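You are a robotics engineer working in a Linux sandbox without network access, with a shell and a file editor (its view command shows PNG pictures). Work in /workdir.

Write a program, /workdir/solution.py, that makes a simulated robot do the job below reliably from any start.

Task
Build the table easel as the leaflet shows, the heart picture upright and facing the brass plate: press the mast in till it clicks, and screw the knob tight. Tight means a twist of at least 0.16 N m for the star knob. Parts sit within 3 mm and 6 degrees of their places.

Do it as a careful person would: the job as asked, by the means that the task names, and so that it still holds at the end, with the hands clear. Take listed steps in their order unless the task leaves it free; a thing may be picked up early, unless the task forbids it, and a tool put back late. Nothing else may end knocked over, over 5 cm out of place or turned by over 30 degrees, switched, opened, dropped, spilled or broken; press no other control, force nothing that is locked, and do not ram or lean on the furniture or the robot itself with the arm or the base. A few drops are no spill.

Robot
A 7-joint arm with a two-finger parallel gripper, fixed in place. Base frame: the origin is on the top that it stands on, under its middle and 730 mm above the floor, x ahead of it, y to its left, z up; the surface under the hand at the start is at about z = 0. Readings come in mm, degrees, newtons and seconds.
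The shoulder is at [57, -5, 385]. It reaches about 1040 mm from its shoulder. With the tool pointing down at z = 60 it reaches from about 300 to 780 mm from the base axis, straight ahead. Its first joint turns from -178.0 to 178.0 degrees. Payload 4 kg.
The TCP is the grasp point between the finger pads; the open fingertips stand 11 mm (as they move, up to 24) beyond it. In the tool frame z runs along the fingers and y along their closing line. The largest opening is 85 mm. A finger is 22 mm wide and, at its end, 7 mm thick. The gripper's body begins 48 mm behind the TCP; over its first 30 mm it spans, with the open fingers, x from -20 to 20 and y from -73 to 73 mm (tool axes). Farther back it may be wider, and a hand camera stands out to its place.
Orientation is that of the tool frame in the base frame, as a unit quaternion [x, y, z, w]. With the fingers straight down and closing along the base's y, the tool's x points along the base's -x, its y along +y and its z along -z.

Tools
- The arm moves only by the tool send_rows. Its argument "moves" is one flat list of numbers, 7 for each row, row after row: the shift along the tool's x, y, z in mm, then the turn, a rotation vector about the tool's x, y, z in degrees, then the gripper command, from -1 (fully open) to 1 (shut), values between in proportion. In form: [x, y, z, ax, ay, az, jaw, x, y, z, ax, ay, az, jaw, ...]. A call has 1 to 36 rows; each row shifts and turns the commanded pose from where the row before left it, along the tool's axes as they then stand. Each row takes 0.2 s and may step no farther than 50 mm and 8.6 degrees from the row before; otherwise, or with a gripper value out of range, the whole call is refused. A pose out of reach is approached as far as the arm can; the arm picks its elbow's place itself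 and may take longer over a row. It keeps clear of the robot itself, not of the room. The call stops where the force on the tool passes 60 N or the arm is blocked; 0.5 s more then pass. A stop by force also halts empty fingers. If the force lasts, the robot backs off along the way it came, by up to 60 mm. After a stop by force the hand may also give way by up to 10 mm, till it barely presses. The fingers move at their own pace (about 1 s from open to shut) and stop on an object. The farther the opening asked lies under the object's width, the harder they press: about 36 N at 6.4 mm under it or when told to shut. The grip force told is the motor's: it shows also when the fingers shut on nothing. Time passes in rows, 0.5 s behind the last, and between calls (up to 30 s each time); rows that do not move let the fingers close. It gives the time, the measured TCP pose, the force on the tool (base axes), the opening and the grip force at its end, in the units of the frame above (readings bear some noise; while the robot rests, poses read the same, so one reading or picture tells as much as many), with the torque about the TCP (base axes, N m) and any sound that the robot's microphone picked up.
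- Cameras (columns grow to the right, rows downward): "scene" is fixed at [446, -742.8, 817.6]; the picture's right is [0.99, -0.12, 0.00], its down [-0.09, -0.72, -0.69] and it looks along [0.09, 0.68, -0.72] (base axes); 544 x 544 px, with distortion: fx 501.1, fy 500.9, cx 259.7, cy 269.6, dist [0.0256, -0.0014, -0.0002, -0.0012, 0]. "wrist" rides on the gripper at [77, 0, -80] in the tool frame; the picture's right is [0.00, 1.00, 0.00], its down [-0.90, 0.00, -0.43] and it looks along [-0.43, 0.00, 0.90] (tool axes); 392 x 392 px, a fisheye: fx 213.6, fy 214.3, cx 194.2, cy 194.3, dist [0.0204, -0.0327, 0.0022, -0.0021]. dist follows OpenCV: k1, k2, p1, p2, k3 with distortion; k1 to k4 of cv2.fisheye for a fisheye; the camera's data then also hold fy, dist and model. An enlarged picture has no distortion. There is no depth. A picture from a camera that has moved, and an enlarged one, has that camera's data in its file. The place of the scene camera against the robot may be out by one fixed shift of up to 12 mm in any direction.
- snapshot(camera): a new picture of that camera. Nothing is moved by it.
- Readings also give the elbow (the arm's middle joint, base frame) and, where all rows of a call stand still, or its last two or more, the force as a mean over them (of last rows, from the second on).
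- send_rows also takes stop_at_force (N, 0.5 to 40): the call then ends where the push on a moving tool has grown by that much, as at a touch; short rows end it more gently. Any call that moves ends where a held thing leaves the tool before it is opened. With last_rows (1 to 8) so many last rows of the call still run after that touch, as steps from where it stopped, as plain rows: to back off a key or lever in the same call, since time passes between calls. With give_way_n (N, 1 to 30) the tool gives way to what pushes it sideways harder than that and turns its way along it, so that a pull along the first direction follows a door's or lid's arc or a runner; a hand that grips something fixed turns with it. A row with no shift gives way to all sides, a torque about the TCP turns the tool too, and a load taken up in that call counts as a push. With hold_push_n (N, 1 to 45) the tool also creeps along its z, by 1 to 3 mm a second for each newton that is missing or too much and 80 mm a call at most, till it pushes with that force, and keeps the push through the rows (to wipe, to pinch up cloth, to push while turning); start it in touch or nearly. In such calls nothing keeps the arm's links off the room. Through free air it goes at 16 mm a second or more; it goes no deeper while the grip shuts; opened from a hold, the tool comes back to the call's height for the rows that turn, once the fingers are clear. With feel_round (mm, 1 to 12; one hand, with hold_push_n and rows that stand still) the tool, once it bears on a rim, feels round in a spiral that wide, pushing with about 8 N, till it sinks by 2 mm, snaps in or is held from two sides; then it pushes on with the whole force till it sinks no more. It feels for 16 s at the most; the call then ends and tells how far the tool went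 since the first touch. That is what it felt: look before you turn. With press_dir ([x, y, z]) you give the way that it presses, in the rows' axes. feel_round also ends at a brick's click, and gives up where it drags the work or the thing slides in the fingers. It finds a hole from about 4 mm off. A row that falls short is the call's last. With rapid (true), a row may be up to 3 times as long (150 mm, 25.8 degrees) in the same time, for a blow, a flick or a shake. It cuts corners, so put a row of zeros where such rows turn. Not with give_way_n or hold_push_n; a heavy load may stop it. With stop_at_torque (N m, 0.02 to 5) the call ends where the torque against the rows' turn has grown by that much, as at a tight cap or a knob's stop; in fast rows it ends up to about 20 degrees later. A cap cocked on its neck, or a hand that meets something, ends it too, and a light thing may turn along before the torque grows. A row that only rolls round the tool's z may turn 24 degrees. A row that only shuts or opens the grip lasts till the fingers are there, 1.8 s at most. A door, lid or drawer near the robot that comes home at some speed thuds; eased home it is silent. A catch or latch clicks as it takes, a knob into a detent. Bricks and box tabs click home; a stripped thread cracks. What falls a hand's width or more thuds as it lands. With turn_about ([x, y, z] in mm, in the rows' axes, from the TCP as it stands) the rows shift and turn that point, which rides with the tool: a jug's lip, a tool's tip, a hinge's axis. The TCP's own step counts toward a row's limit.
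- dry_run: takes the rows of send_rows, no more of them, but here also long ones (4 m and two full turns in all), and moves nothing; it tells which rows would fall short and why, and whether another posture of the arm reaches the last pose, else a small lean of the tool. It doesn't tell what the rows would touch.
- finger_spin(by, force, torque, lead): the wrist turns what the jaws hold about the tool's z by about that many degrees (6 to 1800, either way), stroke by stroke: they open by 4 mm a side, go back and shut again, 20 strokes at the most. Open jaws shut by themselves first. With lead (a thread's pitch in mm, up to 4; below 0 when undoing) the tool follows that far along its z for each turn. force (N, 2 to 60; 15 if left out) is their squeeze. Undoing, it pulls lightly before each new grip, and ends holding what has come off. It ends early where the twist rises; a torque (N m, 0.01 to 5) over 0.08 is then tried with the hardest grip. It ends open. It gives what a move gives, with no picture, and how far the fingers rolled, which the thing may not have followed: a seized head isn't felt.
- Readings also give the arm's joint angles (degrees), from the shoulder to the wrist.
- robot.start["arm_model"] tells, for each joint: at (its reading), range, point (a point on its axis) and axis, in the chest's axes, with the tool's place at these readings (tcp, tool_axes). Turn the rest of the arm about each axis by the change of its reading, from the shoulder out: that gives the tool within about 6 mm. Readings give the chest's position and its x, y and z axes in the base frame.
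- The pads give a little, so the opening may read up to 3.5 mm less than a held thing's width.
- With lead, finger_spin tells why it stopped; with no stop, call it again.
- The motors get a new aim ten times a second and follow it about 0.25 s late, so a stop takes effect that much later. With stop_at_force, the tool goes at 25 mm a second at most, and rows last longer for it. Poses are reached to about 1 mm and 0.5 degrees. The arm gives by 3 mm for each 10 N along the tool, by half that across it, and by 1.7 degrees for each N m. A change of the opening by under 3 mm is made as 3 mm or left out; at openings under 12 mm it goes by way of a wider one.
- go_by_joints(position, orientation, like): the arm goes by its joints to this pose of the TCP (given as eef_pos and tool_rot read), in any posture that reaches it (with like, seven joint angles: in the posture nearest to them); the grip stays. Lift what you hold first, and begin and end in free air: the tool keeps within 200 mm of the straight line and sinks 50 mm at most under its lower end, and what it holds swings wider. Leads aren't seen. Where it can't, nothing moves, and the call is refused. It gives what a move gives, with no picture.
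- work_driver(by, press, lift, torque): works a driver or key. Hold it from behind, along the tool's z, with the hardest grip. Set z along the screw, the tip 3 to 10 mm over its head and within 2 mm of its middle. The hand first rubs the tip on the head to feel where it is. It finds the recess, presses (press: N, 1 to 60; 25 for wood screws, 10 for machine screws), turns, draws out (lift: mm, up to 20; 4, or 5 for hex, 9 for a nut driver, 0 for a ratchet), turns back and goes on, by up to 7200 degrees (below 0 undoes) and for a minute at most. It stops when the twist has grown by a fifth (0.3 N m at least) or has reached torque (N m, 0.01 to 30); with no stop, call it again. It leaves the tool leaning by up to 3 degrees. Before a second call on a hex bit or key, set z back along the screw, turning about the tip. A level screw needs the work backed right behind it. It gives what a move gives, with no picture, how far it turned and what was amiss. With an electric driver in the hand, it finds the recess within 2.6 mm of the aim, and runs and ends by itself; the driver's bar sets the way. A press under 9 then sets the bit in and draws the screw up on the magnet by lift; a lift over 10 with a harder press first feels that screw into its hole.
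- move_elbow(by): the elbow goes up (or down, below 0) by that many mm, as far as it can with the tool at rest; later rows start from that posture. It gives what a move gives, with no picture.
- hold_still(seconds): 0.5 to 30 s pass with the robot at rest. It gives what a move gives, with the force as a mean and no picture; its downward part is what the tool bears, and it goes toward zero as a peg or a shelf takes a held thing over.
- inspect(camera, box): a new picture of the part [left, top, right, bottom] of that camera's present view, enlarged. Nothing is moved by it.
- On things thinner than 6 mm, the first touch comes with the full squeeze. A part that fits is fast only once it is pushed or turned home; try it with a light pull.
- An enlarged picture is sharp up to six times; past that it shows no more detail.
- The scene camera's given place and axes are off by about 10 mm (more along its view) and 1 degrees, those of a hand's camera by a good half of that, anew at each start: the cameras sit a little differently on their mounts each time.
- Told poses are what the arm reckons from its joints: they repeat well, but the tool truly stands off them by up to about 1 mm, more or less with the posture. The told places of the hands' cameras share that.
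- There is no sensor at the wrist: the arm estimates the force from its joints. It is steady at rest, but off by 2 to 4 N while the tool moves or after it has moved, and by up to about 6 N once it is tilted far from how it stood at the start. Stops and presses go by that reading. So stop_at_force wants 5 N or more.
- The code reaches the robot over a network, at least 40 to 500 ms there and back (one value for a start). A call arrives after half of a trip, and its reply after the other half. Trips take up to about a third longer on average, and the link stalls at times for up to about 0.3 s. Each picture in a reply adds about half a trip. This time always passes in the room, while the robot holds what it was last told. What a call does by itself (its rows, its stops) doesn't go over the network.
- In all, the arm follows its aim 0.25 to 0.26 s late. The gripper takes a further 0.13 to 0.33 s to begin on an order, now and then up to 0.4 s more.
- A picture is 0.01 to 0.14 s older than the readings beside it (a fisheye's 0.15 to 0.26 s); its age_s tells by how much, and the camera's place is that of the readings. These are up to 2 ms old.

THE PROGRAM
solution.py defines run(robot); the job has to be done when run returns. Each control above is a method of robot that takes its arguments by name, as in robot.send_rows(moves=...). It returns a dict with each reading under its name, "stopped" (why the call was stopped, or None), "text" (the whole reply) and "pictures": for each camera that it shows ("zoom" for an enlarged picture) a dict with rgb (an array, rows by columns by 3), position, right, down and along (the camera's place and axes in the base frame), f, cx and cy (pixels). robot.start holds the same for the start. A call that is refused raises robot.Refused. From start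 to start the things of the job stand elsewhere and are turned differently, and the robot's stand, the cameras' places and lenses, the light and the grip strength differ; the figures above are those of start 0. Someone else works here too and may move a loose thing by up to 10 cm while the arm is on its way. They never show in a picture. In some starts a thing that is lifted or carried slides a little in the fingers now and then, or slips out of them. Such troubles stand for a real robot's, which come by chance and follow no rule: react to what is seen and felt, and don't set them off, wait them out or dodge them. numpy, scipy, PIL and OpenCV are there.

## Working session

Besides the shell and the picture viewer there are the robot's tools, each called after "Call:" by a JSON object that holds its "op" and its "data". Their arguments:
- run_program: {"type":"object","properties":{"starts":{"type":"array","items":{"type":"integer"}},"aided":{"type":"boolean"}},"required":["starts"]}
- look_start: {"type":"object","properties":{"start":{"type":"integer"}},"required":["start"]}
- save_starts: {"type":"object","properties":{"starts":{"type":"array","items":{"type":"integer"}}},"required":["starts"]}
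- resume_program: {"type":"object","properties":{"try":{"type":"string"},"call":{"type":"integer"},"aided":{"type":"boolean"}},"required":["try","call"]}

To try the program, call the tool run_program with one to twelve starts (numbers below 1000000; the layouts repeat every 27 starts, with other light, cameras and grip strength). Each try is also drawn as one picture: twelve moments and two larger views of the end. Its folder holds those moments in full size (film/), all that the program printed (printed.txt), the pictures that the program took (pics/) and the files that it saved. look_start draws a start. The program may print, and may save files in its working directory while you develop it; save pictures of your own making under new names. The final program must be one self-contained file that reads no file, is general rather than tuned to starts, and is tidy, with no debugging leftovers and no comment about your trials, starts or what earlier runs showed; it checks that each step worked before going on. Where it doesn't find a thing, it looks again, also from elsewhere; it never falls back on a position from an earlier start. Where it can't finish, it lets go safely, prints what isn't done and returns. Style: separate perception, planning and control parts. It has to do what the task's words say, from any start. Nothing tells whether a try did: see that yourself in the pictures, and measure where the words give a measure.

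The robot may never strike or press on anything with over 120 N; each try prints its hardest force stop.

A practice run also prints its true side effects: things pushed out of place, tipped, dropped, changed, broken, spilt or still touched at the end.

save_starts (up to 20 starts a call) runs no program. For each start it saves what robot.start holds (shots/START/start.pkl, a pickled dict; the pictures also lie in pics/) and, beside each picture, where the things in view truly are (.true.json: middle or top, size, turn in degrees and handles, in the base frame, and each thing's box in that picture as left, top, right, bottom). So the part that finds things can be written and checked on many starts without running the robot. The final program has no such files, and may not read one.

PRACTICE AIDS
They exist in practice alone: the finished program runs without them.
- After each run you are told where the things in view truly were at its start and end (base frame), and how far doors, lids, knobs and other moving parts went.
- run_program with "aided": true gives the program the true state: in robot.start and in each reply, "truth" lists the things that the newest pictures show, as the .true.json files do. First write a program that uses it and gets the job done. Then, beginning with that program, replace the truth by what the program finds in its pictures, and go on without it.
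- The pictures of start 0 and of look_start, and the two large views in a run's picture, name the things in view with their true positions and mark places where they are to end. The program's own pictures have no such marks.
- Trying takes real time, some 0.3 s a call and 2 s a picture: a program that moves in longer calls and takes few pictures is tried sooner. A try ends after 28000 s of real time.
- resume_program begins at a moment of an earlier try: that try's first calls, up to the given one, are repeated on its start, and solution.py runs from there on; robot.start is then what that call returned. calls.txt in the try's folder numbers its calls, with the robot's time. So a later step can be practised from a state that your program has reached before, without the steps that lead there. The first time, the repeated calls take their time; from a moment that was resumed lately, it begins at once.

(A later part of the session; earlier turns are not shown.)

```bash
cd /workdir && cat src/e_scene.py src/f_grasps.py
```

```text
class Scene:
    """What is known to stand where, and the ways for the arm between it."""

    def __init__(self, arm):
        self.arm = arm
        self.fixed = [PEDESTAL]
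        self.parts = {}
        self.seated = []
        self.failed_grips = []
        self.table = 0.0

    def things(self, *without):
        return self.fixed + [thing for shape, thing in self.parts.items() if shape not in without]

    def place(self, shape, at):
        """Notes the pose of a part; the foot takes along all that sits on it."""
        self.parts[shape] = Thing(shape, at)
        if shape is FOOT:
            self.parts.update({rider: Thing(rider, at @ STEPS[rider].seat) for rider in self.seated})

    def easel(self):
        """The foot and all that sits on it, as one thing."""
        return Thing(easel_shape(*self.seated), self.parts[FOOT].pose)

    def seat(self, shape):
        """Where a part belongs, going by the pose of the part that it goes on."""
        seat, base = STEPS[shape][:2]
        return self.parts[base].pose @ (seat if base is FOOT else inverse(STEPS[base].seat) @ seat)

    def ground(self, points):
        """The height of the table, or of a mat, under the points."""
        heights = np.full(len(points), self.table)
        for mat in (thing for thing in self.fixed if thing.shape is MAT):
            heights[(np.abs(apply(inverse(mat.pose), points))[:, :2] < MAT.high[:2]).all(1)] = self.table + MAT.high[2]
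        return heights

    def levels(self, points):
        """Where a fallen part may lie: the heights of the ground or the easel, and of what else stands there."""
        ground = self.ground(points)
        heights = np.array([ground, ground])
        for thing in (t for t in self.things() if t.shape in (FOOT, LEDGE, HOLDER, *RACKS.values()) and t.pose[2, 2] > 0.99):
            local, boxes = apply(inverse(thing.pose), points)[:, None, :2], thing.shape.boxes
            over = ((local > boxes[:, 0:4:2]) & (local < boxes[:, 1:4:2])).all(2)
            rows = heights[0 if thing.shape in (FOOT, *self.seated) else 1:]
            np.maximum(rows, np.where(over, thing.pose[2, 3] + boxes[:, 5], -np.inf).max(1), out=rows)
        return heights

    def room(self, points, *without):
        """How far the points keep from the table and from all things."""
        points = points.reshape(-1, 3)
        return min(points[:, 2].min() - self.table, *(thing.distance(points) for thing in self.things(*without)))

    def inside(self, points):
        """How far the points lie within the part of the table that is known from what stands on it."""
        known = np.vstack([thing.corners for thing in self.fixed if thing.shape is MAT] + [self.parts[FOOT].corners])
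        table = cv2.convexHull(known[:, :2].astype(np.float32))
        return np.array([cv2.pointPolygonTest(table, point[:2].tolist(), True) for point in points])

    def free_sites(self, *without):
        """Some places on the table, well apart, that are roomy and in easy reach; the best first."""
        sites = np.stack(np.meshgrid(np.arange(-300, 900, 25), np.arange(-700, 700, 25), 0.0), -1).reshape(-1, 3)
        sites = sites[self.inside(sites) > 30]
        sites[:, 2] = self.ground(sites)
        around = np.array([40 * way + height * Z for way in (X, -X, Y, -Y) for height in (60, 120)])
        room = np.array([self.room(site + around, *without) for site in sites])
        level = np.array([np.ptp(self.ground(site + around)) < 1 for site in sites])
        awkward = np.abs(np.linalg.norm((sites - self.arm.shoulder)[:, :2], axis=1) - 480) / 5 - room - 30 * level
        chosen = []
        for site in sites[np.argsort(awkward)]:
            if all(np.linalg.norm(site - other) > 45 for other in chosen):
                chosen.append(site)
        return chosen[:8]

    def room_for_arm(self, postures, load):
        """How far the arm keeps from everything; the load is the points that ride with the tool."""
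        joints, _, tools = self.arm.chain(postures)
        if self.arm.spare(postures, joints).min() < -4:
            return 0.0
        links = np.vstack([joints[:, 3], joints[:, 5], (joints[:, 3] + joints[:, 5]) / 2, apply(tools, (0, 0, -250))])
        bulk = links[:, None] + 50 * unit(np.array(list(itertools.product((-1, 0, 1), repeat=3))))
        return min(self.room(apply(tools, load)), self.room(bulk))

    def room_on_swing(self, a, b, load):
        return self.room_for_arm(np.linspace(a, b, int(np.abs(b - a).max() / 3) + 2), load)

    def exits(self, tool, posture, load):
        """Poses in free air, with their postures, that a straight line joins with this pose; the nearest first."""
        if self.room_for_arm(posture[None], load) > FREE_AIR:
            yield 0, tool, posture
        out = (tool[:3, 3] - self.arm.shoulder) * (1, 1, 0)
        inward = unit(out) * np.clip(470 - np.linalg.norm(out), -200, 200)
        least = min(self.room(apply(tool, load)) - 3, 12)
        steps = list(itertools.product((50, 110, 180, 260), (Z, Z + inward / 250, -tool[:3, 2])))
        paths = np.array([between(tool, shift(*rise * way) @ tool, np.linspace(0, 1, 15)[1:]) for rise, way in steps])
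        for (rise, _), path, postures, spare in zip(steps, paths, *self.arm.track(posture, paths)):
            if spare > 0 and self.room(apply(path, load)) > least and self.room_for_arm(postures[-1:], load) > FREE_AIR:
                yield rise, path[-1], postures[-1]

    def route(self, tool, posture, goal, goal_posture, load):
        """A way to a goal: the pose to rise to, the postures to swing through and the pose to come down from."""
        starts, ends = (list(itertools.islice(self.exits(*end, load), 7)) for end in ((tool, posture), (goal, goal_posture)))
        pairs = sorted(itertools.product(starts, ends), key=lambda pair: pair[0][0] + pair[1][0])
        for arch in (0, 20, 40, 60):
            for (_, top, a), (_, over, b) in pairs:
                stops = [a, (a + b) / 2 - arch * np.eye(7)[1], b] if arch else [a, b]
                if all(self.room_on_swing(p, q, load) > FREE_AIR for p, q in zip(stops, stops[1:])):
                    return top, stops[1:], over
        return None

    def low_way(self, tool, posture, path, load, middle):
        """Tool poses that carry a part, whose middle rides with the tool, low over the table to a path; or None."""
        start, end = tool @ shift(*middle), path[0] @ shift(*middle)
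        ways = []
        for rise, aside, extra, long_way in itertools.product((0, 30, 70, 120, 190), ASIDES, (0, 35), (False, True)):
            up, near = shift(z=rise) @ start, shift(*aside[:2], start[2, 3] + rise - end[2, 3]) @ end
            top = max(end[2, 3] + extra, near[2, 3]) - end[2, 3]
            corners = [start, up, near, shift(*aside[:2], top) @ end, shift(z=top) @ end, end]
            ways.append(np.concatenate([glide(a, b, long_way and a is up) for a, b in zip(corners, corners[1:])]))
        ways.sort(key=lambda way: np.sum(way[:, 2, 3] + 40 + 3 * np.maximum(0, 30 - self.inside(way[:, :3, 3]))))
        first, last = (self.room(apply(at, load)) - 3 for at in (tool, path[0]))

        def free(way):
            steps = np.arange(len(way))
            needs = np.minimum(FREE_AIR, np.minimum(first + 5 * steps, last + 5 * steps[::-1]))
            return all(self.room(apply(at, load)) > need for at, need in zip(way, needs))

        ways = list(itertools.islice(filter(free, (way @ shift(*-middle) for way in ways)), 30))
        if ways:
            onward = np.concatenate([glide(a, b) for a, b in zip(path, path[1:])] + [path[-1:]])
            longest = max(map(len, ways))
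            tracks = np.array([[*way, *[way[-1]] * (longest - len(way)), *onward] for way in ways])
            for way, postures, spare in zip(ways, *self.arm.track(posture, tracks)):
                if spare > 4 and self.room_for_arm(postures[:len(way)], np.array([[0, 0, -150]])) > FREE_AIR:
                    return way
        return None


FREE_AIR = 22
ASIDES = [0 * X] + [130 * heading(a) for a in range(0, 360, 45)]


def pinches(shape):
    """Where the pads may press on a part: (point, closing axis, width, drawback)."""
    levels = (2, 4, 6, 9, 12, 14, 16)
    if shape is MAST:
        return [((0, 0, z), axis, width, (132 - z) / 50 + (axis is X) * 0.2)
                for z in (132, 108, 84) for axis, width in ((Y, 14), (X, 22))]
    if shape is LEDGE:
        return ([((x, 0, z), Y, 52.8, abs(z - 9) / 6 + abs(x) / 25)
                 for x in (-58, -50, -40, -30, 0, 30, 40, 50, 58) for z in levels]
                + [((x, y, 9), Z, 18, 1) for x in (-55, -30, 30, 55) for y in (-15, 0, 15)])
    if shape is PICTURE:
        return [((x, 0, 58.5 + z), Y, 16, (abs(abs(x) - 38) + abs(abs(z) - 25)) / 40)
                for x in (-46, -39, -20, 20, 39, 46) for z in (-44, -25, 25, 44)]
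    if shape is HOLDER:
        return ([((x, 0, z), Y, 53, abs(z - 9) / 6 + abs(x) / 20) for x in (-12, 0, 12) for z in levels]
                + [((0, 13, z), X, 56, 1 + abs(z - 9) / 6) for z in levels]
                + [((x, 12, 9), Z, 18, 1) for x in (-18, 18)])
    return [((0, 0, z), heading(a), 32, abs(z - 14) / 4) for a in range(0, 180, 30) for z in (6.5, 9, 11.5, 14, 16.5)]


def between_pads(shape, seen):
    """The pose of a part in the tool's frame once the pads have squared and centred it."""
    axes = [seen[:3, :3] @ np.cross(Z, np.cross(seen[1, :3], Z))] if shape is KNOB else [*seen[:3, :3].T, *-seen[:3, :3].T]
    closing = unit(max(axes, key=lambda axis: axis[1]))
    squared = turn(unit(np.cross(closing, Y)), angle(closing, Y)) @ pose(seen[:3, :3])
    pivot = apply(inverse(seen), (0, 0, 12))
    squared = shift(*(0, 0, 12) - apply(squared, pivot)) @ squared
    return shift(y=-apply(squared, shape.middle)[1]) @ squared


class Grasps:
    """A set of tool poses in a part's frame, with the widths that they grip and their drawbacks."""

    def __init__(self, tools, widths, drawbacks):
        self.tools, self.widths, self.drawbacks = np.array(tools), np.array(widths), np.array(drawbacks)

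    def __getitem__(self, chosen):
        return Grasps(self.tools[chosen], self.widths[chosen], self.drawbacks[chosen])


@functools.lru_cache(None)
def grasps_of(shape):
    tools, widths, drawbacks = [], [], []
    for (point, axis, width, drawback), side in itertools.product(pinches(shape), (1, -1)):
        fan = shift(*point) @ turn(axis, np.arange(0, 360, 7.5)) @ frame(Y if axis is Z else -Z, side * axis)
        if shape is not PICTURE:
            fan = fan[fan[:, 2, 2] * np.sign(point[2] - shape.middle[2]) < 0.2]
        fan = fan @ shift(z=8 - fingertip(width))
        tools += list(fan)
        widths += [width] * len(fan)
        crowded = np.linalg.norm(apply(inverse(fan), shape.points) - CAMERA, axis=2).min(1) < 85
        drawbacks += list(drawback + 1.5 * (fan[:, 0, 0] * point[0] < -10) + 3 * crowded)
    return Grasps(tools, widths, drawbacks)


class Handling:
    """Chooses how to take a part and where to bring it: to its seat or, to take it anew, to a free spot.

    The margins for a part that is held are smaller than those that its grasp was chosen with.
    """

    BACK, HOVER, TWIST = 85, 22, -50

    def __init__(self, scene, shape):
        self.scene, self.shape, self.grasps = scene, shape, grasps_of(shape)
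        self.twist = self.TWIST if shape is KNOB else 0
        self.leads_on = functools.cache(lambda k: self.direct(self.spots[0][k]) is not None)

    def path(self, at, tools, rise, twist=0):
        """For each grasp: the tool drawn back from the part (which it has given a twist), on it, and with it raised."""
        on = at @ tools
        return np.stack([at @ turn(Z, twist) @ tools @ shift(z=-self.BACK), on, pose(position=rise) @ on], -3)

    def headroom(self, at, grasps):
        """How far the fingertips stay above the lowest point of the part."""
        on = at @ grasps.tools
        lowest = on[:, 2, 3] + fingertip(grasps.widths) * on[:, 2, 2]
        lowest -= 11 * np.abs(on[:, 2, 0]) + (grasps.widths / 2 + 7) * np.abs(on[:, 2, 1])
        return lowest - apply(at, self.shape.points)[..., 2].min(-1)

    def suits(self, at, grasps, held=False):
        """Which grasps come from above and keep off the ground."""
        upright = angle((at @ grasps.tools)[:, :3, 2], -Z) < (88 if held else 80)
        return upright & (self.headroom(at, grasps) > (-8 if held else 0.8))

    def costs(self, at, grasps, rise, twist=0, held=False):
        """How awkward grasps are with the part at a pose, or one grasp at many; infinite where they are ruled out."""
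        todo = self.suits(at, grasps, held)
        at, tools = np.broadcast_arrays(at, grasps.tools)
        spare = np.full(len(todo), -99.0)
        spare[todo] = self.scene.arm.reach(self.path(at[todo], tools[todo], rise, twist))[1]
        lean = angle((at @ tools)[:, :3, 2], -Z) / (15 if twist else 35)
        failures = sum(1.5 * (np.maximum(*gap(grip, at @ tools)) < 14) for grip in self.scene.failed_grips if len(todo))
        return np.where(spare > (0 if held else 4), lean ** 2 + np.maximum(0, 12 - spare) / 6 + failures, np.inf)

    def play(self, at, tool, width, rise, least=0, held=False):
        """The widest play of the fingers with which the hand gets to and from this grasp freely, or 0."""
        scene, leeway = self.scene, 2 * held
        back, on, raised = self.path(at, tool, rise)
        way, shut = between(back, on, np.linspace(0, 1, 7)), hand_shape(round(width)).points
        if scene.room(apply(between(on, raised, np.linspace(0, 1, 8)), shut), self.shape) + leeway < 0.5:
            return 0
        for play, margin in PLAYS:
            points = apply(way, hand_shape(round(min(85, width + play))).points).reshape(-1, 3)
            high = points[points[:, 2] > scene.table + 16]
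            if play >= least and scene.room(high, self.shape) + leeway > margin:
                if min(scene.room(points, self.shape), Thing(self.shape, at).distance(points)) + leeway > 2:
                    return play
        return 0

    def lift(self):
        return (40 if self.shape in RACKS else 30) * Z

    def hover(self, seat):
        return (STEPS[self.shape].entry + self.HOVER) * seat[:3, 2]

    def seats(self):
        return self.scene.seat(self.shape) @ turn(Z, np.arange(self.shape.turns) * 360 / self.shape.turns)

    def seating_costs(self, grasps, held=False):
        """The costs of the grasps at each of the part's like turns in its seat."""
        return np.array([self.costs(seat, grasps, self.hover(seat), self.twist, held) for seat in self.seats()])

    def endings(self):
        return self.seating_costs(self.grasps)

    def direct(self, at, extra=0.0):
        """The best grasp that takes the part from this pose to its seat, with the fingers' play, or None."""
        grasps, seats, found = self.grasps, self.seats(), []
        useful = np.flatnonzero(np.isfinite(self.endings).any(0))
        costs = self.endings[:, useful] + (grasps.drawbacks + extra)[useful] + self.costs(at, grasps[useful], self.lift())
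        play_here = functools.cache(lambda k: self.play(at, grasps.tools[k], grasps.widths[k], self.lift()))
        for turned, k in cheapest(costs, 400):
            if found and costs[turned, k] > min(cost for cost, _ in found):
                break
            tool, width, seat, play = grasps.tools[useful[k]], grasps.widths[useful[k]], seats[turned], play_here(useful[k])
            if play and self.play(seat, tool, width, self.hover(seat), 14):
                found.append((costs[turned, k] + (PLAYS[0][0] - play) / 10, (tool, width, play)))
        return min(found, key=lambda f: f[0])[1] if found else None

    def rests(self):
        """The ways for the part to lie that some grasp leads on from, each with how easily it topples."""
        onward = self.grasps[np.isfinite(self.endings).any(0)]
        rests = [resting(self.shape, rest) for rest in RESTS[self.shape]]
        sizes = [np.ptp(apply(rest, self.shape.points), axis=0) for rest in rests]
        return [(rest, size[2] / size[:2].min()) for rest, size in zip(rests, sizes)
                if size[2] < 10 * size[:2].min() and self.suits(rest, onward).any()]

    def spots(self):
        """Poses of the part at rest on free, level places, and their drawbacks."""
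        scene, spots, drawbacks = self.scene, np.zeros((0, 4, 4)), []
        for (rank, site), (rest, tippy) in itertools.product(enumerate(scene.free_sites(self.shape)), self.rests):
            for at in shift(*site) @ turn(Z, np.arange(0, 360, 30)) @ rest:
                points = apply(at, self.shape.points)
                rim = site + (points - site) * (1.2, 1.2, 0)
                if np.ptp(scene.ground(rim)) < 1 and scene.room(points + 30 * Z, self.shape) > 20:
                    spots, drawbacks = np.r_[spots, [at]], drawbacks + [rank / 5 + tippy / 3]
        return spots, np.array(drawbacks)

    def stopover(self, tool, width, hand, held=False):
        """Where to let go of the part with this grasp, or None; and whether it can go from there straight to its seat."""
        (spots, drawbacks), grasp, nearest = self.spots, Grasps([tool], [width], [0]), None
        drops = np.maximum(0, 0.8 - self.headroom(spots, grasp))
        distances, swings = gap(hand, spots @ tool)
        costs = self.costs(spots, grasp, self.lift(), 0, held) + drawbacks + drops / 2 + distances / 250 + swings / 60
        for (k,) in cheapest(costs, 40 if held else 12):
            over = shift(z=drops[k]) @ spots[k]
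            if self.play(over, tool, width, self.lift(), 14, held):
                if self.leads_on(k):
                    return over, True
                nearest = over if nearest is None else nearest
        return nearest, False

    def askew(self, at):
        """Level grasps across the part at a slant, for a part out of square reach; it swings round as they shut."""
        grasps = self.grasps[np.abs((at @ self.grasps.tools)[:, 2, 1]) < 0.5]
        on = at @ grasps.tools
        pads = on @ pose(position=(fingertip(grasps.widths)[:, None] - 8) * Z)
        across = on[:, :3, 1] * (1, 1, 0)
        level = frame(np.cross(on[:, :3, 0], across), across)
        slants = np.array([0, 14, -14, 22, -22, 29, -29])
        tools = pose(position=pads[:, :3, 3]) @ turn(Z, slants)[:, None] @ level @ inverse(pads) @ on
        return Grasps((inverse(at) @ tools).reshape(-1, 4, 4), np.tile(grasps.widths, len(slants)),
                      (grasps.drawbacks + np.abs(slants)[:, None] / 5).ravel())

    def grasp(self, at, hand):
        """How to take the part: the tool's pose in its frame, the width to grip and the play to come with; or None."""
        found = self.direct(at, gap(hand, at @ self.grasps.tools)[1] / 150)
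        if found or not self.rests:
            return found
        for tool, width, play in itertools.islice(self.takings(at, self.grasps, hand), 30):
            spot, leads_on = self.stopover(tool, width, at @ tool)
            if leads_on:
                return tool, width, play
            if found is None and spot is not None and spot[2, 2] > at[2, 2] + 0.5:
                found = tool, width, play
        return found or next(self.takings(at, self.askew(at), hand, True), None)

    def takings(self, at, grasps, hand, loosely=False):
        """Those of the grasps that take the part from this pose and could lay it down in a useful way; the best first."""
        grasps = grasps[np.any([self.suits(rest, grasps, loosely) for rest, _ in self.rests], 0)]
        costs = self.costs(at, grasps, self.lift()) + grasps.drawbacks + gap(hand, at @ grasps.tools)[1] / 150
        for (k,) in cheapest(costs, 400):
            play = self.play(at, grasps.tools[k], grasps.widths[k], self.lift())
            if play:
                yield grasps.tools[k], grasps.widths[k], play

    def destination(self, tool, width, hand, anew):
        """Where to bring the held part, or None, and whether that is its seat; a free spot is favoured to take it anew."""
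        spot, seats = self.stopover(tool, width, hand, True)[0] if anew else None, self.seats()
        costs = self.seating_costs(Grasps([tool], [width], [0]), True)[:, 0] + gap(hand, seats @ tool)[1] / 150
        for (turned,) in cheapest(costs, len(seats) * (spot is None)):
            if self.play(seats[turned], tool, width, self.hover(seats[turned]), held=True):
                return seats[turned], True
        return spot if anew else self.stopover(tool, width, hand, True)[0], False

    def turning(self, knob, hand):
        """The path to a square grip on the knob on its stud."""
        square = knob @ shift(z=6 + fingertip(32)) @ turn(Y, 180)
        paths = self.path(square, turn(Z, np.arange(0, 360, 30)), 0 * Z)[:, :2]
        spare = self.scene.arm.reach(paths)[1]
        return paths[np.argmax(np.minimum(spare, 15) - gap(hand, paths[:, 0])[1] / 30)]


# By how much the fingers open beyond a part's width, and how far the hand then has to keep from other things.
PLAYS = ((32, 10), (24, 7), (14, 5), (9, 2))


def cheapest(costs, count):
    """The indices of the lowest finite costs, in order."""
    order = np.argsort(costs, axis=None)[:min(count, np.isfinite(costs).sum())]
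    return zip(*np.unravel_index(order, costs.shape))
```

```bash
cd /workdir && cat src/f_righting.py src/g_body.py src/h_eyes.py
```

```text
# A move of the fingertips: the tool's path from above and back up, the opening, and the picture's pose afterwards.
Move = collections.namedtuple("Move", "path opening after")


class Righting:
    """Plans how to stand the picture up when it lies flat, where it is too wide for the fingers.

    The fingertips push it along its own sides to a backstop and tip it up against that. A push is given by the
    index of its way, by how far the picture has been moved before (along the first two ways) and by its length.
    """

    GAP, NEAR, SQUEEZE = 10, 22, 8
    THICK, SIDE = (PICTURE.high - PICTURE.low)[1:]

    def __init__(self, scene):
        self.scene, self.picture = scene, scene.parts[PICTURE]
        self.ways = turn(Z, (0, 90, 180, 270))[:, :3, :3] @ unit(-self.picture.pose[:3, 2] * (1, 1, 0))
        self.slides, self.push = functools.cache(self.slides), functools.cache(self.push)

    def side(self, k, moved):
        """Points on the lower edge of the side that faces this way."""
        way, across, normal = self.ways[k % 4], self.ways[(k + 1) % 4], self.picture.pose[:3, 1]
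        out = self.SIDE / 2 * (way + np.linspace(-1, 1, 9)[:, None] * across)
        out[:, 2] = -out @ normal / normal[2]
        points = self.picture.middle + unit(out) * np.linalg.norm(out[:, :2], axis=1, keepdims=True) - self.THICK / 2 * Z
        if any(moved):
            points += np.dot(moved, self.ways[:2])
            points[:, 2] = self.scene.ground(points)
        return points

    def slides(self, k, moved, length):
        """Whether the picture can slide without meeting anything or nearing the table's edge."""
        scene, steps = self.scene, np.linspace(min(2, length - 3), length - 3, int(length / 6) + 2)
        rim = np.vstack([self.side(k + turned, moved) for turned in range(4)]) + steps[:, None, None] * self.ways[k]
        ground = scene.ground(rim.reshape(-1, 3)).reshape(len(rim), -1)
        rim[..., 2] = np.maximum(rim[..., 2], ground) + 6
        before, after = scene.inside([self.picture.middle, rim[-1].mean(0)])
        return np.diff(ground.max(1)).max() < 1 and after > min(before, 0) - 40 and scene.room(rim[:, :9], PICTURE) > 0.5

    def fingers(self, k, tips, leans, after):
        """The move that takes the fingertips' leading corners through these points, or None."""
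        across, tips = self.ways[(k + 1) % 4], np.array([tips[0] + 50 * Z, *tips, tips[-1] + 50 * Z])
        paths = np.array([pose(position=tips) @ turn(across, lean) @ frame(-Z, side * across) @ shift(side * 11)
                          for lean in leans for side in (1, -1)])
        spare = self.scene.arm.reach(paths[:, [0, 1, len(tips) // 2, -1]] @ shift(z=-fingertip(50)))[1]
        for opening, path in itertools.product((70, 24), paths[spare > 4]):
            path = path @ shift(z=-fingertip(opening))
            swept = [between(a, b, np.linspace(0, 1, int(gap(a, b)[0] / 10) + 2)) for a, b in zip(path, path[1:])]
            if self.scene.room(apply(np.concatenate(swept), hand_shape(opening).points), PICTURE) > 1.8:
                return Move(path, opening, after)
        return None

    def push(self, k, moved, length):
        """The move for a push, with the fingertips as low as they may be; or None."""
        back, after = self.side(k + 2, moved), shift(*length * self.ways[k]) @ self.picture.pose
        tips = back.mean(0) * (1, 1, 0) + np.outer((-self.GAP, length), self.ways[k])
        heights = self.scene.table + np.array([5, 12, 22, 32, 42, 56])
        moves = (self.fingers(k, tips + height * Z, (0, 12, 24, 36), after)
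                 for height in heights[heights < back[3:6, 2].min() + self.THICK - 2])
        return next(filter(None, moves), None)

    def tipping(self, k, moved, length):
        """The move that pushes the picture to a backstop and tips it up, on an arc that keeps it pressed; or None."""
        way, back = self.ways[k], self.side(k + 2, moved)
        stop = back.mean(0) + (length + self.SIDE) * way
        stop[2] = self.scene.ground(stop[None] - self.SIDE / 2 * way)[0]
        lowest = self.scene.ground(np.vstack([back + d * way for d in (-self.GAP - 24, -12, length)])).max() + 3
        tilts = np.radians(np.linspace(0, 90, 25))
        ahead = -self.THICK / 2 * np.sin(tilts) - self.SIDE * np.cos(tilts) + np.interp(tilts, (0, 0.8, 1.6), (2, self.SQUEEZE, -1))
        up = np.maximum((self.SIDE - 2.5) * np.sin(tilts) + self.THICK / 2 * np.cos(tilts), lowest - stop[2])
        arc = stop + np.outer(ahead, way) + np.outer(up, Z)
        face = self.picture.pose[:3, 1] * np.sign(self.picture.pose[2, 1])
        flat = turn(unit(np.cross(face, Z)), angle(face, Z)) @ pose(self.picture.pose[:3, :3]) @ shift(*-PICTURE.middle)
        after = shift(*arc[-1] - (self.SIDE / 2 - 2.5) * Z) @ turn(np.cross(Z, way), 90) @ flat
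        return self.fingers(k, [arc[0] - (length + self.GAP + 2) * way, *arc], (0, 12), after)

    def backstops(self):
        """For each thing that may serve: points on its outline, at the level that it stands on, and its drawback."""
        for thing in self.scene.things():
            if thing.shape in (FOOT, MAT, RACKS[PICTURE]):
                rim = np.array(outline(*np.c_[thing.shape.low, thing.shape.high].ravel()[:5]))
                yield apply(thing.pose, along(rim, 3)[0]), 60 * (thing.shape is not FOOT)

    def routes(self):
        """Series of (way, length) that end with a side of the picture against a backstop; the shortest first."""
        routes, middle, half = [], self.picture.middle, self.SIDE / 2
        for (rim, drawback), k, aside in itertools.product(self.backstops(), range(4), range(-240, 241, 12)):
            way, across = self.ways[k], self.ways[(k + 1) % 4]
            ahead, off = (rim - middle) @ way - half, np.abs((rim - middle) @ across - aside)
            reach = ahead[off < half].min(initial=np.inf)
            if not ahead[off < 36].min(initial=np.inf) < reach + 2:
                continue
            under = middle + aside * across + np.outer(reach + np.array([-5, 5, half - 3]), way)
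            if np.abs(self.scene.ground(under) - rim[0, 2]).max() > 4:
                continue
            for early in (0, 30, -30, 60, -60, 100, -100, 150, -150)[:9 if aside or reach < -4 else 1]:
                legs = [((j + 2 * (length < 0)) % 4, abs(length)) for j, length in ((k, early), (k + 1, aside)) if length]
                legs.append((k, max(reach - early, 0)))
                if reach - early > -4:
                    routes.append((sum(length + 50 for _, length in legs) + (0, 40, 150, 40)[k] + drawback, legs))
        return [legs for _, legs in sorted(routes)[:1500]]

    def next_move(self):
        for legs in self.routes():
            steps = np.array([length * self.ways[:2] @ self.ways[k] for k, length in legs]).round()
            pushes = [(k, tuple(moved), length) for (k, length), moved in zip(legs, np.cumsum(steps, 0) - steps)]
            if all(self.slides(*push) for push in pushes) and all(self.push(*push) for push in pushes):
                tipping, (k, moved, length) = self.tipping(*pushes[-1]), pushes[0]
                if tipping and len(pushes) == 1 and length < self.NEAR:
                    return tipping
                if tipping:
                    return self.push(k, moved, length - self.NEAR / 2 * (len(pushes) == 1))
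        return None


# ======================================================================================
# Control
# ======================================================================================

class Setback(Exception):
    """A step didn't work out."""


class Lost(Setback):
    """A part isn't where it was."""


class Gone(Setback):
    """A part wasn't found anywhere."""


class Blocked(Setback):
    """The arm didn't get through on a way that seemed free."""


class Refusal(Setback):
    """The robot declined a call."""


class Body:
    """Moves the arm and the gripper."""

    def __init__(self, robot):
        self.robot, self.reading = robot, robot.start
        self.arm = Arm(robot.start)
        self.scene = Scene(self.arm)
        self.aim, self.asked, self.settled = self.tool, 85.0, False
        self.held, self.held_width = None, 0.0

    def call(self, control, **arguments):
        try:
            self.reading = getattr(self.robot, control)(**arguments)
        except self.robot.Refused as refusal:
            self.aim = self.tool
            raise Refusal(f"{control} was refused: {refusal}") from None
        self.settled = control == "hold_still"
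        if control != "send_rows" or self.reading["stopped"]:
            self.aim = self.tool
        if self.held and self.opening < self.held_width - 6:
            self.scene.parts[self.held.shape], self.held = self.cargo[0], None
            self.grip(self.held_width + 9)
            raise Lost("it slipped out of the fingers")
        return self.reading

    @property
    def tool(self):
        return pose(Rotation.from_quat(self.reading["tool_rot"]).as_matrix(), self.reading["eef_pos"])

    @property
    def posture(self):
        return np.array(self.reading["joint angles"], float)

    @property
    def opening(self):
        return float(self.reading["gripper_width"])

    @property
    def hand(self):
        return Thing(hand_shape(round(self.opening)), self.tool)

    @property
    def force(self):
        return np.array(self.reading["contact_force"], float)

    @property
    def cargo(self):
        """What the hand holds, if anything, at its pose in the room."""
        return [Thing(self.held.shape, self.tool @ self.held.pose)] if self.held else []

    @property
    def load(self):
        """The points, in the tool's frame, of the hand and of what it holds."""
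        points = self.hand.shape.points
        return np.vstack([points, apply(self.held.pose, self.held.shape.points)]) if self.held else points

    def rows(self, steps, **options):
        jaw = 1 - 2 * self.asked / 85
        return self.call("send_rows", moves=[float(v) for step in steps for v in (*step, jaw)], **options)

    def grip(self, opening):
        self.asked = float(np.clip(opening, 0, 85))
        self.rows([np.zeros(6)])

    def settle(self):
        if not self.settled:
            self.call("hold_still", seconds=0.5)

    def follow(self, path, **options):
        """Moves the tool through poses, with a row for each; tells whether it was stopped on the way."""
        path, self.aim = np.array([self.aim, *path]), path[-1]
        return bool(self.rows(to_vector(inverse(path[:-1]) @ path[1:]), **options)["stopped"])

    def line(self, goal, speed=200, **options):
        """Moves the tool straight to a pose; tells whether it was stopped on the way."""
        distance, swing = gap(self.aim, goal)
        count = int(np.clip(np.ceil(max(distance / (0.2 * speed), swing / 7)), 1, 36))
        return self.follow(between(self.aim, goal, np.arange(1, count + 1) / count), **options)

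    def holding_at(self, at):
        """The pose of the tool that has the held part at this pose."""
        return at @ inverse(self.held.pose)

    def near(self, goal):
        distance, swing = gap(self.tool, goal)
        return distance < 22 and swing < 12

    def swing(self, posture, splits=2):
        """Goes to a posture by the joints, in halves if it is refused as a whole; tells whether it was stopped."""
        goal = self.arm.chain(posture[None])[2][0]
        try:
            return bool(self.call("go_by_joints", position=goal[:3, 3].tolist(), like=posture.tolist(),
                                  orientation=Rotation.from_matrix(goal[:3, :3]).as_quat().tolist())["stopped"])
        except Refusal:
            if not splits:
                raise
            return self.swing((self.posture + posture) / 2, splits - 1) or self.swing(posture, splits - 1)

    def travel(self, path):
        """Takes the tool, clear of all that is known, to the first pose of a path that it is to follow from there."""
        goal, posture = path[0], self.arm.reach(path[None])[0][0, 0]
        if self.near(goal):
            self.line(goal, 60)
            return
        way = None
        if self.held:
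            way = self.scene.low_way(self.tool, self.posture, path, self.load, self.held.middle)
        if way is not None:
            stopped = any(self.follow(way[k:k + 36]) for k in range(0, len(way), 36))
        else:
            route = self.scene.route(self.tool, self.posture, goal, posture, self.load)
            if route is None:
                raise Setback("there is no free way")
            top, stops, over = route
            stopped = gap(self.tool, top)[0] > 5 and self.line(top)
            stopped = stopped or any(self.swing(stop) for stop in stops)
            stopped = stopped or gap(over, goal)[0] > 5 and self.line(goal)
        if stopped or gap(self.tool, goal)[0] > 15:
            raise Blocked("the arm fell short of its aim")


class Eyes:
    """Takes the wrist camera to things and tells where they are."""

    SURE, SEEN = 0.33, 0.18
    TILES = ((-0.8, 0.1, -0.68, 0.22), (-0.1, 0.8, -0.68, 0.22), (-0.95, 0.13, -1.45, -0.37), (-0.13, 0.95, -1.45, -0.37))

    def __init__(self, body):
        self.body, self.scene = body, body.scene
        self.camera = body.robot.start["pictures"]["wrist"]
        told = pose(np.c_[self.camera["right"], self.camera["down"], self.camera["along"]], self.camera["position"])
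        self.told_mount = self.mount = inverse(body.tool) @ told
        overview = body.robot.start["pictures"]["scene"]
        aim = overview["position"] - overview["along"] * overview["position"][2] / overview["along"][2]
        self.audience = overview["position"]
        self.bearing = azimuth(aim - body.arm.shoulder)
        self.stations, self.survey = [], []

    def window(self, left, right, top, bottom):
        """An enlarged picture between these slopes off the camera's axis."""
        x, y = np.meshgrid(np.linspace(left, right, 9), np.linspace(top, bottom, 9))
        camera = self.camera
        lens = np.array([[camera["f"], 0, camera["cx"]], [0, camera["fy"], camera["cy"]], [0, 0, 1]])
        pixels = cv2.fisheye.distortPoints(np.dstack([x, y]).reshape(1, -1, 2), lens, np.array(camera["dist"][:4], float))
        u, v = pixels.reshape(9, 9, 2).transpose(2, 0, 1)
        box = np.clip([u[:, 0].max(), v[0].max(), u[:, -1].min(), v[-1].min()], 0, len(camera["rgb"]))
        self.body.settle()
        picture = self.body.robot.inspect(camera="wrist", box=[int(round(b)) for b in box])["pictures"]["zoom"]
        return View(picture, self.body.hand, self.mount)

    def zoom(self, points, margin=12):
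        """An enlarged picture of these points, as far as the camera has them in view."""
        local = apply(inverse(self.body.tool @ self.mount), points)
        depth = np.maximum(local[:, 2:], 30)
        low, high = (np.clip((local[:, :2] + side * margin) / depth, (-1, -1.2), (1, 0.75)) for side in (-1, 1))
        middle, half = (low.min(0) + high.max(0)) / 2, max((high.max(0) - low.min(0)).max() / 2, 0.16)
        return self.window(middle[0] - half, middle[0] + half, middle[1] - half, middle[1] + half)

    def go_and_see(self, point, distance, merit=None):
        """Takes the camera to a distance from a point, with the point in view above the fingers."""
        body = self.body
        turns = np.array([turn(Z, yaw) @ turn(Y, 180 + pitch) @ turn(X, roll) for yaw in range(0, 360, 20)
                          for pitch, roll in ((0, 0), (-15, 0), (15, 0), (-28, 0), (28, 0), (0, 25), (0, -25))])
        tools = shift(*point) @ turns @ shift(*-apply(self.mount, distance * unit((0, -0.2, 1))))
        postures, spare = body.arm.reach(tools[:, None])
        cost = np.abs(postures[:, 0] - body.posture).max(1) / 180 + angle(tools[:, :3, 2], -Z) / 30
        if merit:
            cost -= merit(tools)
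        blockers = [thing for thing in self.scene.things() if np.linalg.norm(thing.middle - point) > 90]
        for k in np.argsort(cost):
            eye = (tools[k] @ self.mount)[:3, 3]
            if spare[k] > 5 and not any(thing.hides(eye, point[None] + 15 * Z)[0] for thing in blockers):
                if self.scene.room_for_arm(postures[k], body.load) > FREE_AIR:
                    return body.travel(tools[k, None])
        raise Setback("there is no place to look from")

    def widen_survey(self):
        """Takes pictures of the table from the next station high above it; tells whether one was left."""
        body = self.body
        wall_known = any(thing.shape is WALL for thing in self.scene.fixed)
        offsets = np.array([-20, 20, 0, -55, 55] if wall_known else [-20, 20, 0])
        for bearing in np.clip(np.clip(self.bearing, -100, 50) + offsets, -120, 70):
            out = heading(bearing)
            tool = frame(-Z - 0.27 * out, -out, body.arm.shoulder * (1, 1, 0) + 450 * out + 600 * Z) @ inverse(self.mount)
            if all(abs(bearing - done) > 10 for done in self.stations) and self.scene.room(apply(tool, body.load)) > 45:
                self.stations.append(bearing)
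                body.travel(tool[None])
                self.survey += [self.window(*tile) for tile in self.TILES]
                return True
        return False

    def scan(self, shape, rests, ground, centre=(0, 0, 0), radius=1050, own=(), **options):
        """The pose of a shape in the survey, which is widened until the shape shows clearly; or None."""
        while True:
            for view in self.survey:
                view.settle(self.mount, view.hand, *(t for t in self.scene.things(*own) if t.shape not in (MAT, WALL)))
            merit, at = search(self.survey, shape, rests, ground, centre, radius, tilt=5 if shape in STEPS else 0.7, **options)
            if merit > self.SURE * (0.75 if shape.name == FOOT.name else 1) or not self.widen_survey():
                return at if merit > self.SEEN else None

    def take_stock(self):
        """Finds everything on the table."""
        scene = self.scene
        self.widen_survey()
        self.widen_survey()
        leaflet = self.scan(LEAFLET, [LEAFLET_LEAN], scene.ground,
                            doubt=lambda poses: apply(inverse(poses), self.audience)[:, 2] < 0)
        if leaflet is not None:
            scene.fixed += [Thing(LEAFLET, leaflet), Thing(WALL, leaflet @ inverse(LEAFLET_LEAN))]
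        for shape in (FOOT, PICTURE, MAST, LEDGE, HOLDER, KNOB):
            if shape in RACKS:
                at = self.scan(shape.joined(RACKS[shape]), SIDES[:1], lambda _: scene.table + MAT.high[2])
            else:
                at = self.scan(shape, SIDES[:1], scene.ground)
            if at is not None:
                scene.parts[shape] = Thing(shape, at)
            if shape is FOOT:
                self.calibrate()
            elif shape in RACKS and at is not None:
                scene.fixed.append(Thing(RACKS[shape], at))
                mat = self.scan(MAT, SIDES[:1], lambda _: scene.table, at[:3, 3], 160)
                if mat is not None:
                    scene.fixed.append(Thing(MAT, levelled(mat, scene.table)))
        self.survey = []

    def calibrate(self):
        """Learns how the camera sits on the hand by looking at the foot from several sides."""
        sightings, turns = [], []

        def novelty(tools):
            every = np.concatenate([np.broadcast_to(turns[-3:], (len(tools), len(turns[-3:]), 3, 3)), tools[:, None, :3, :3]], 1)
            every = every - every.mean(1, keepdims=True)
            return -0.5 * np.linalg.inv(np.einsum("nkij,nkil->njl", every, every) + 0.03 * np.eye(3)).trace(0, 1, 2)

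        if FOOT not in self.scene.parts:
            self.recover(FOOT)
        for distance in (480, 260, 330, 260) * 3:
            self.go_and_see(self.scene.parts[FOOT].middle, distance, novelty if turns else None)
            view = self.look(FOOT)
            if view is None:
                self.recover(FOOT)
                continue
            turns.append(self.body.tool[:3, :3])
            sightings.append((view, *fit([view], [self.scene.parts[FOOT]], [], (10, 10, 10, 3, 3, 3))))
            if len(sightings) >= 4:
                mount, foot, misfit = true_mount(self.told_mount, sightings[-4:], self.scene.parts[FOOT])
                if misfit < 4.5:
                    self.mount, self.scene.table = mount, foot[2, 3]
                    return self.scene.place(FOOT, levelled(foot, foot[2, 3]))
        raise Setback("the views of the foot don't agree")

    def look(self, shape, sure=True):
        """Looks closely at a loose part from where the hand is, and notes its pose; gives the view, or None if it's gone.

        Unless one is sure which way round it lies, that is judged anew, and the part has to show clearly.
        """
        scene, others = self.scene, self.scene.things(shape)
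        for _ in range(3):
            thing = scene.parts[shape]
            view = self.zoom(thing.corners)
            rests = sorted(RESTS[shape], key=lambda r: angle(r[2, :3], thing.pose[2, :3]))[:1 if sure or shape in LIKES else 4]
            merit, at = search([view], shape, rests, scene.ground, thing.middle, 50, [thing.pose], others,
                               0.7 if shape is FOOT else 5, turned_from(shape, thing.pose))
            if merit < (self.SEEN if sure else 0.8 * self.SURE):
                return None
            if shape in (MAST, LEDGE, HOLDER):
                at = which_way(view, Thing(shape, at), others, 150 * sure)
            scene.place(shape, at)
            if np.linalg.norm(scene.parts[shape].middle - thing.middle) < 16:
                return view
        return None

    def sightings(self, shape):
        """Poses at which a missing part, or the easel, seems to lie: first near its last place, then anywhere."""
        scene, views, own, refuted = self.scene, [], (), np.zeros((0, 3))
        if shape is FOOT and FOOT in scene.parts:
            last, own = scene.easel(), (FOOT, *scene.seated)
        else:
            last = scene.parts.pop(shape, None)
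        form, ground = (last.shape if last else shape), (scene.ground if shape is FOOT else scene.levels)

        def doubt(poses):
            again = (np.linalg.norm(apply(poses, form.middle)[:, None] - refuted, axis=2) < 25).any(1)
            return 0.1 * again + (turned_from(form, last.pose)(poses) / 4 if last else 0)

        for distance in (430, 520) if last else ():
            place, before = last.middle * (1, 1, 0), self.body.tool
            self.go_and_see(place, distance, (lambda tools: gap(before, tools)[1] / 60) if views else None)
            views.append(self.window(-0.52, 0.52, -0.72, 0.32))
            views[-1].settle(self.mount, self.body.hand, *self.body.cargo, *(t for t in scene.fixed if t.shape is LEAFLET))
            merit, at = search(views, form, RESTS[shape], ground, place, 260, (), scene.things(*own),
                               0.7 if shape is FOOT else 5, doubt)
            if merit > 0.75 * self.SURE:
                yield at
                refuted = np.r_[refuted, [apply(at, form.middle)]]
        self.stations, self.survey = [], []
        self.widen_survey()
        for _ in range(2):
            at = self.scan(form, RESTS[shape], ground, own=own, doubt=doubt)
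            if at is None:
                break
            yield at
            refuted = np.r_[refuted, [apply(at, form.middle)]]
            self.widen_survey()

    def recover(self, shape):
        """Finds what isn't where it was thought to be, and makes sure of a part by a close look from another side."""
        scene = self.scene
        for at in self.sightings(shape):
            scene.place(shape, at)
            if shape is FOOT:
                return
            middle = scene.parts[shape].middle
            before = (self.body.tool @ self.mount)[:3, 3] - middle
            self.go_and_see(middle, 130 + 1.6 * shape.radius,
                            lambda tools: np.minimum(angle((tools @ self.mount)[:, :3, 3] - middle, before), 25) / 15)
            if self.look(shape, sure=False) is not None:
                return
            del scene.parts[shape]
        raise Gone("it is nowhere to be seen")

    def look_in_hand(self):
        """Measures how the part sits between the pads; tells whether it showed there."""
        body, shape = self.body, self.body.held.shape
        view = self.zoom(body.cargo[0].corners)
        view.settle(self.mount)
        merit, at = find_held(view, Thing(shape, body.tool @ between_pads(shape, body.held.pose)), self.scene.parts.values())
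        if merit > 0.7 * self.SEEN:
            body.held = Thing(shape, inverse(body.tool) @ at)
        return merit > 0.7 * self.SEEN

    def look_at_face(self):
        """Looks at the picture from its front, if need be from its back, and notes how it is turned."""
        scene = self.scene
        for _ in range(2):
            picture = scene.parts[PICTURE]
            front = -picture.pose[:3, 1]

            def facing(tools):
                sine = unit((tools @ self.mount)[:, :3, 3] - picture.middle) @ front
                return 6 * np.minimum(np.maximum(sine, -0.5 * sine), 0.6)

            self.go_and_see(picture.middle, 300, facing)
            view, others = self.zoom(picture.corners), scene.things(PICTURE)
            rest = min(RESTS[PICTURE], key=lambda r: angle(r[2, :3], picture.pose[2, :3]))
            merit, at = search([view], PICTURE, [rest], scene.ground, picture.middle, 30, picture.pose @ LIKES[PICTURE], others)
            if merit < self.SEEN:
                raise Lost("it doesn't show where it was")
            turns = min(at @ LIKES[PICTURE], key=lambda turned: gap(turned, picture.pose)[1]) @ LIKES[PICTURE]
            best = np.argmax([view.rate(PICTURE, turned[None], 1)[1, 0] + 0.02 * (k == 0) for k, turned in enumerate(turns)])
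            scene.place(PICTURE, turns[best])
            if best < 4:
                break

    def look_at_easel(self):
        """Measures the foot and what sits on it; gives the view, or None if the easel is gone."""
        scene = self.scene
        for _ in range(3):
            easel = scene.easel()
            others, points = scene.things(FOOT, *scene.seated) + self.body.cargo, apply(easel.pose, easel.shape.marks[0])
            covered = np.any([thing.hides((self.body.tool @ self.mount)[:3, 3], points) for thing in (self.body.hand, *others)], 0)
            view = self.zoom(np.vstack([points[~covered], scene.parts[FOOT].corners]))
            at = fit([view], [easel], others, (1, 1, 0.6, 0.08, 0.08, 0.3))[0]
            merit = score([view], easel.shape, at[None], 0.5, others)[0]
            rival, elsewhere = search([view], easel.shape, SIDES[:1], scene.ground, easel.middle, 50, (), others, 0)
            if max(merit, rival) < 0.7 * self.SEEN:
                return None
            if rival < merit + 0.03:
                break
            at = levelled(elsewhere, scene.table)
            scene.place(FOOT, at)
        scene.place(FOOT, at)
        for shape in scene.seated:
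            spread = (0.2, 0.2, 0.2, 0.1, 0.1, 0.3) if shape is MAST else (0.3, 0.3, 0.2, 0.2, 0.2, 1.2)
            scene.parts[shape] = Thing(shape, fit([view], [scene.parts[shape]], scene.things(shape) + self.body.cargo, spread)[0])
        return view

    def sits(self, shape, seat):
        """Whether the part shows at this pose on the easel; the pose that it shows at is noted."""
        scene = self.scene
        for _ in range(2):
            scene.place(shape, scene.parts[FOOT].pose @ seat)
            if shape is PICTURE:
                self.look_at_face()
            if self.look_at_easel() is not None:
                break
            self.recover(FOOT)
            self.go_and_see(apply(scene.parts[FOOT].pose @ seat, shape.middle), 260)
        due, others = Thing(shape, scene.parts[FOOT].pose @ seat), scene.things(shape)
        view, found = self.zoom(due.corners), []
        seeds = scene.parts[shape].pose[None] if shape is PICTURE else due.pose @ turn(Z, np.arange(0, 60, 10) * (shape is KNOB))
        for spread, doubt in (((0.4, 0.4, 0.3, 0.4, 0.4, 2), 0), ((2, 2, 4, 4, 4, 3), 0.05)):
            for at in climb([view], shape, seeds, np.array(spread), 3, others):
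                at = fit([view], [Thing(shape, at)], others, np.maximum(spread, 0.6))[0]
                found.append((score([view], shape, at[None], 0.4, others)[0] - doubt, at))
        merit, at = max(found, key=lambda f: f[0])
        scene.place(shape, at)
        if merit < self.SEEN:
            raise Lost("it doesn't show on the easel")
        swing = angle(at[:3, 2], due.pose[:3, 2]) if shape is KNOB else gap(at, due.pose)[1]
        return np.linalg.norm(scene.parts[shape].middle - due.middle) < 2.8 and swing < 5
```

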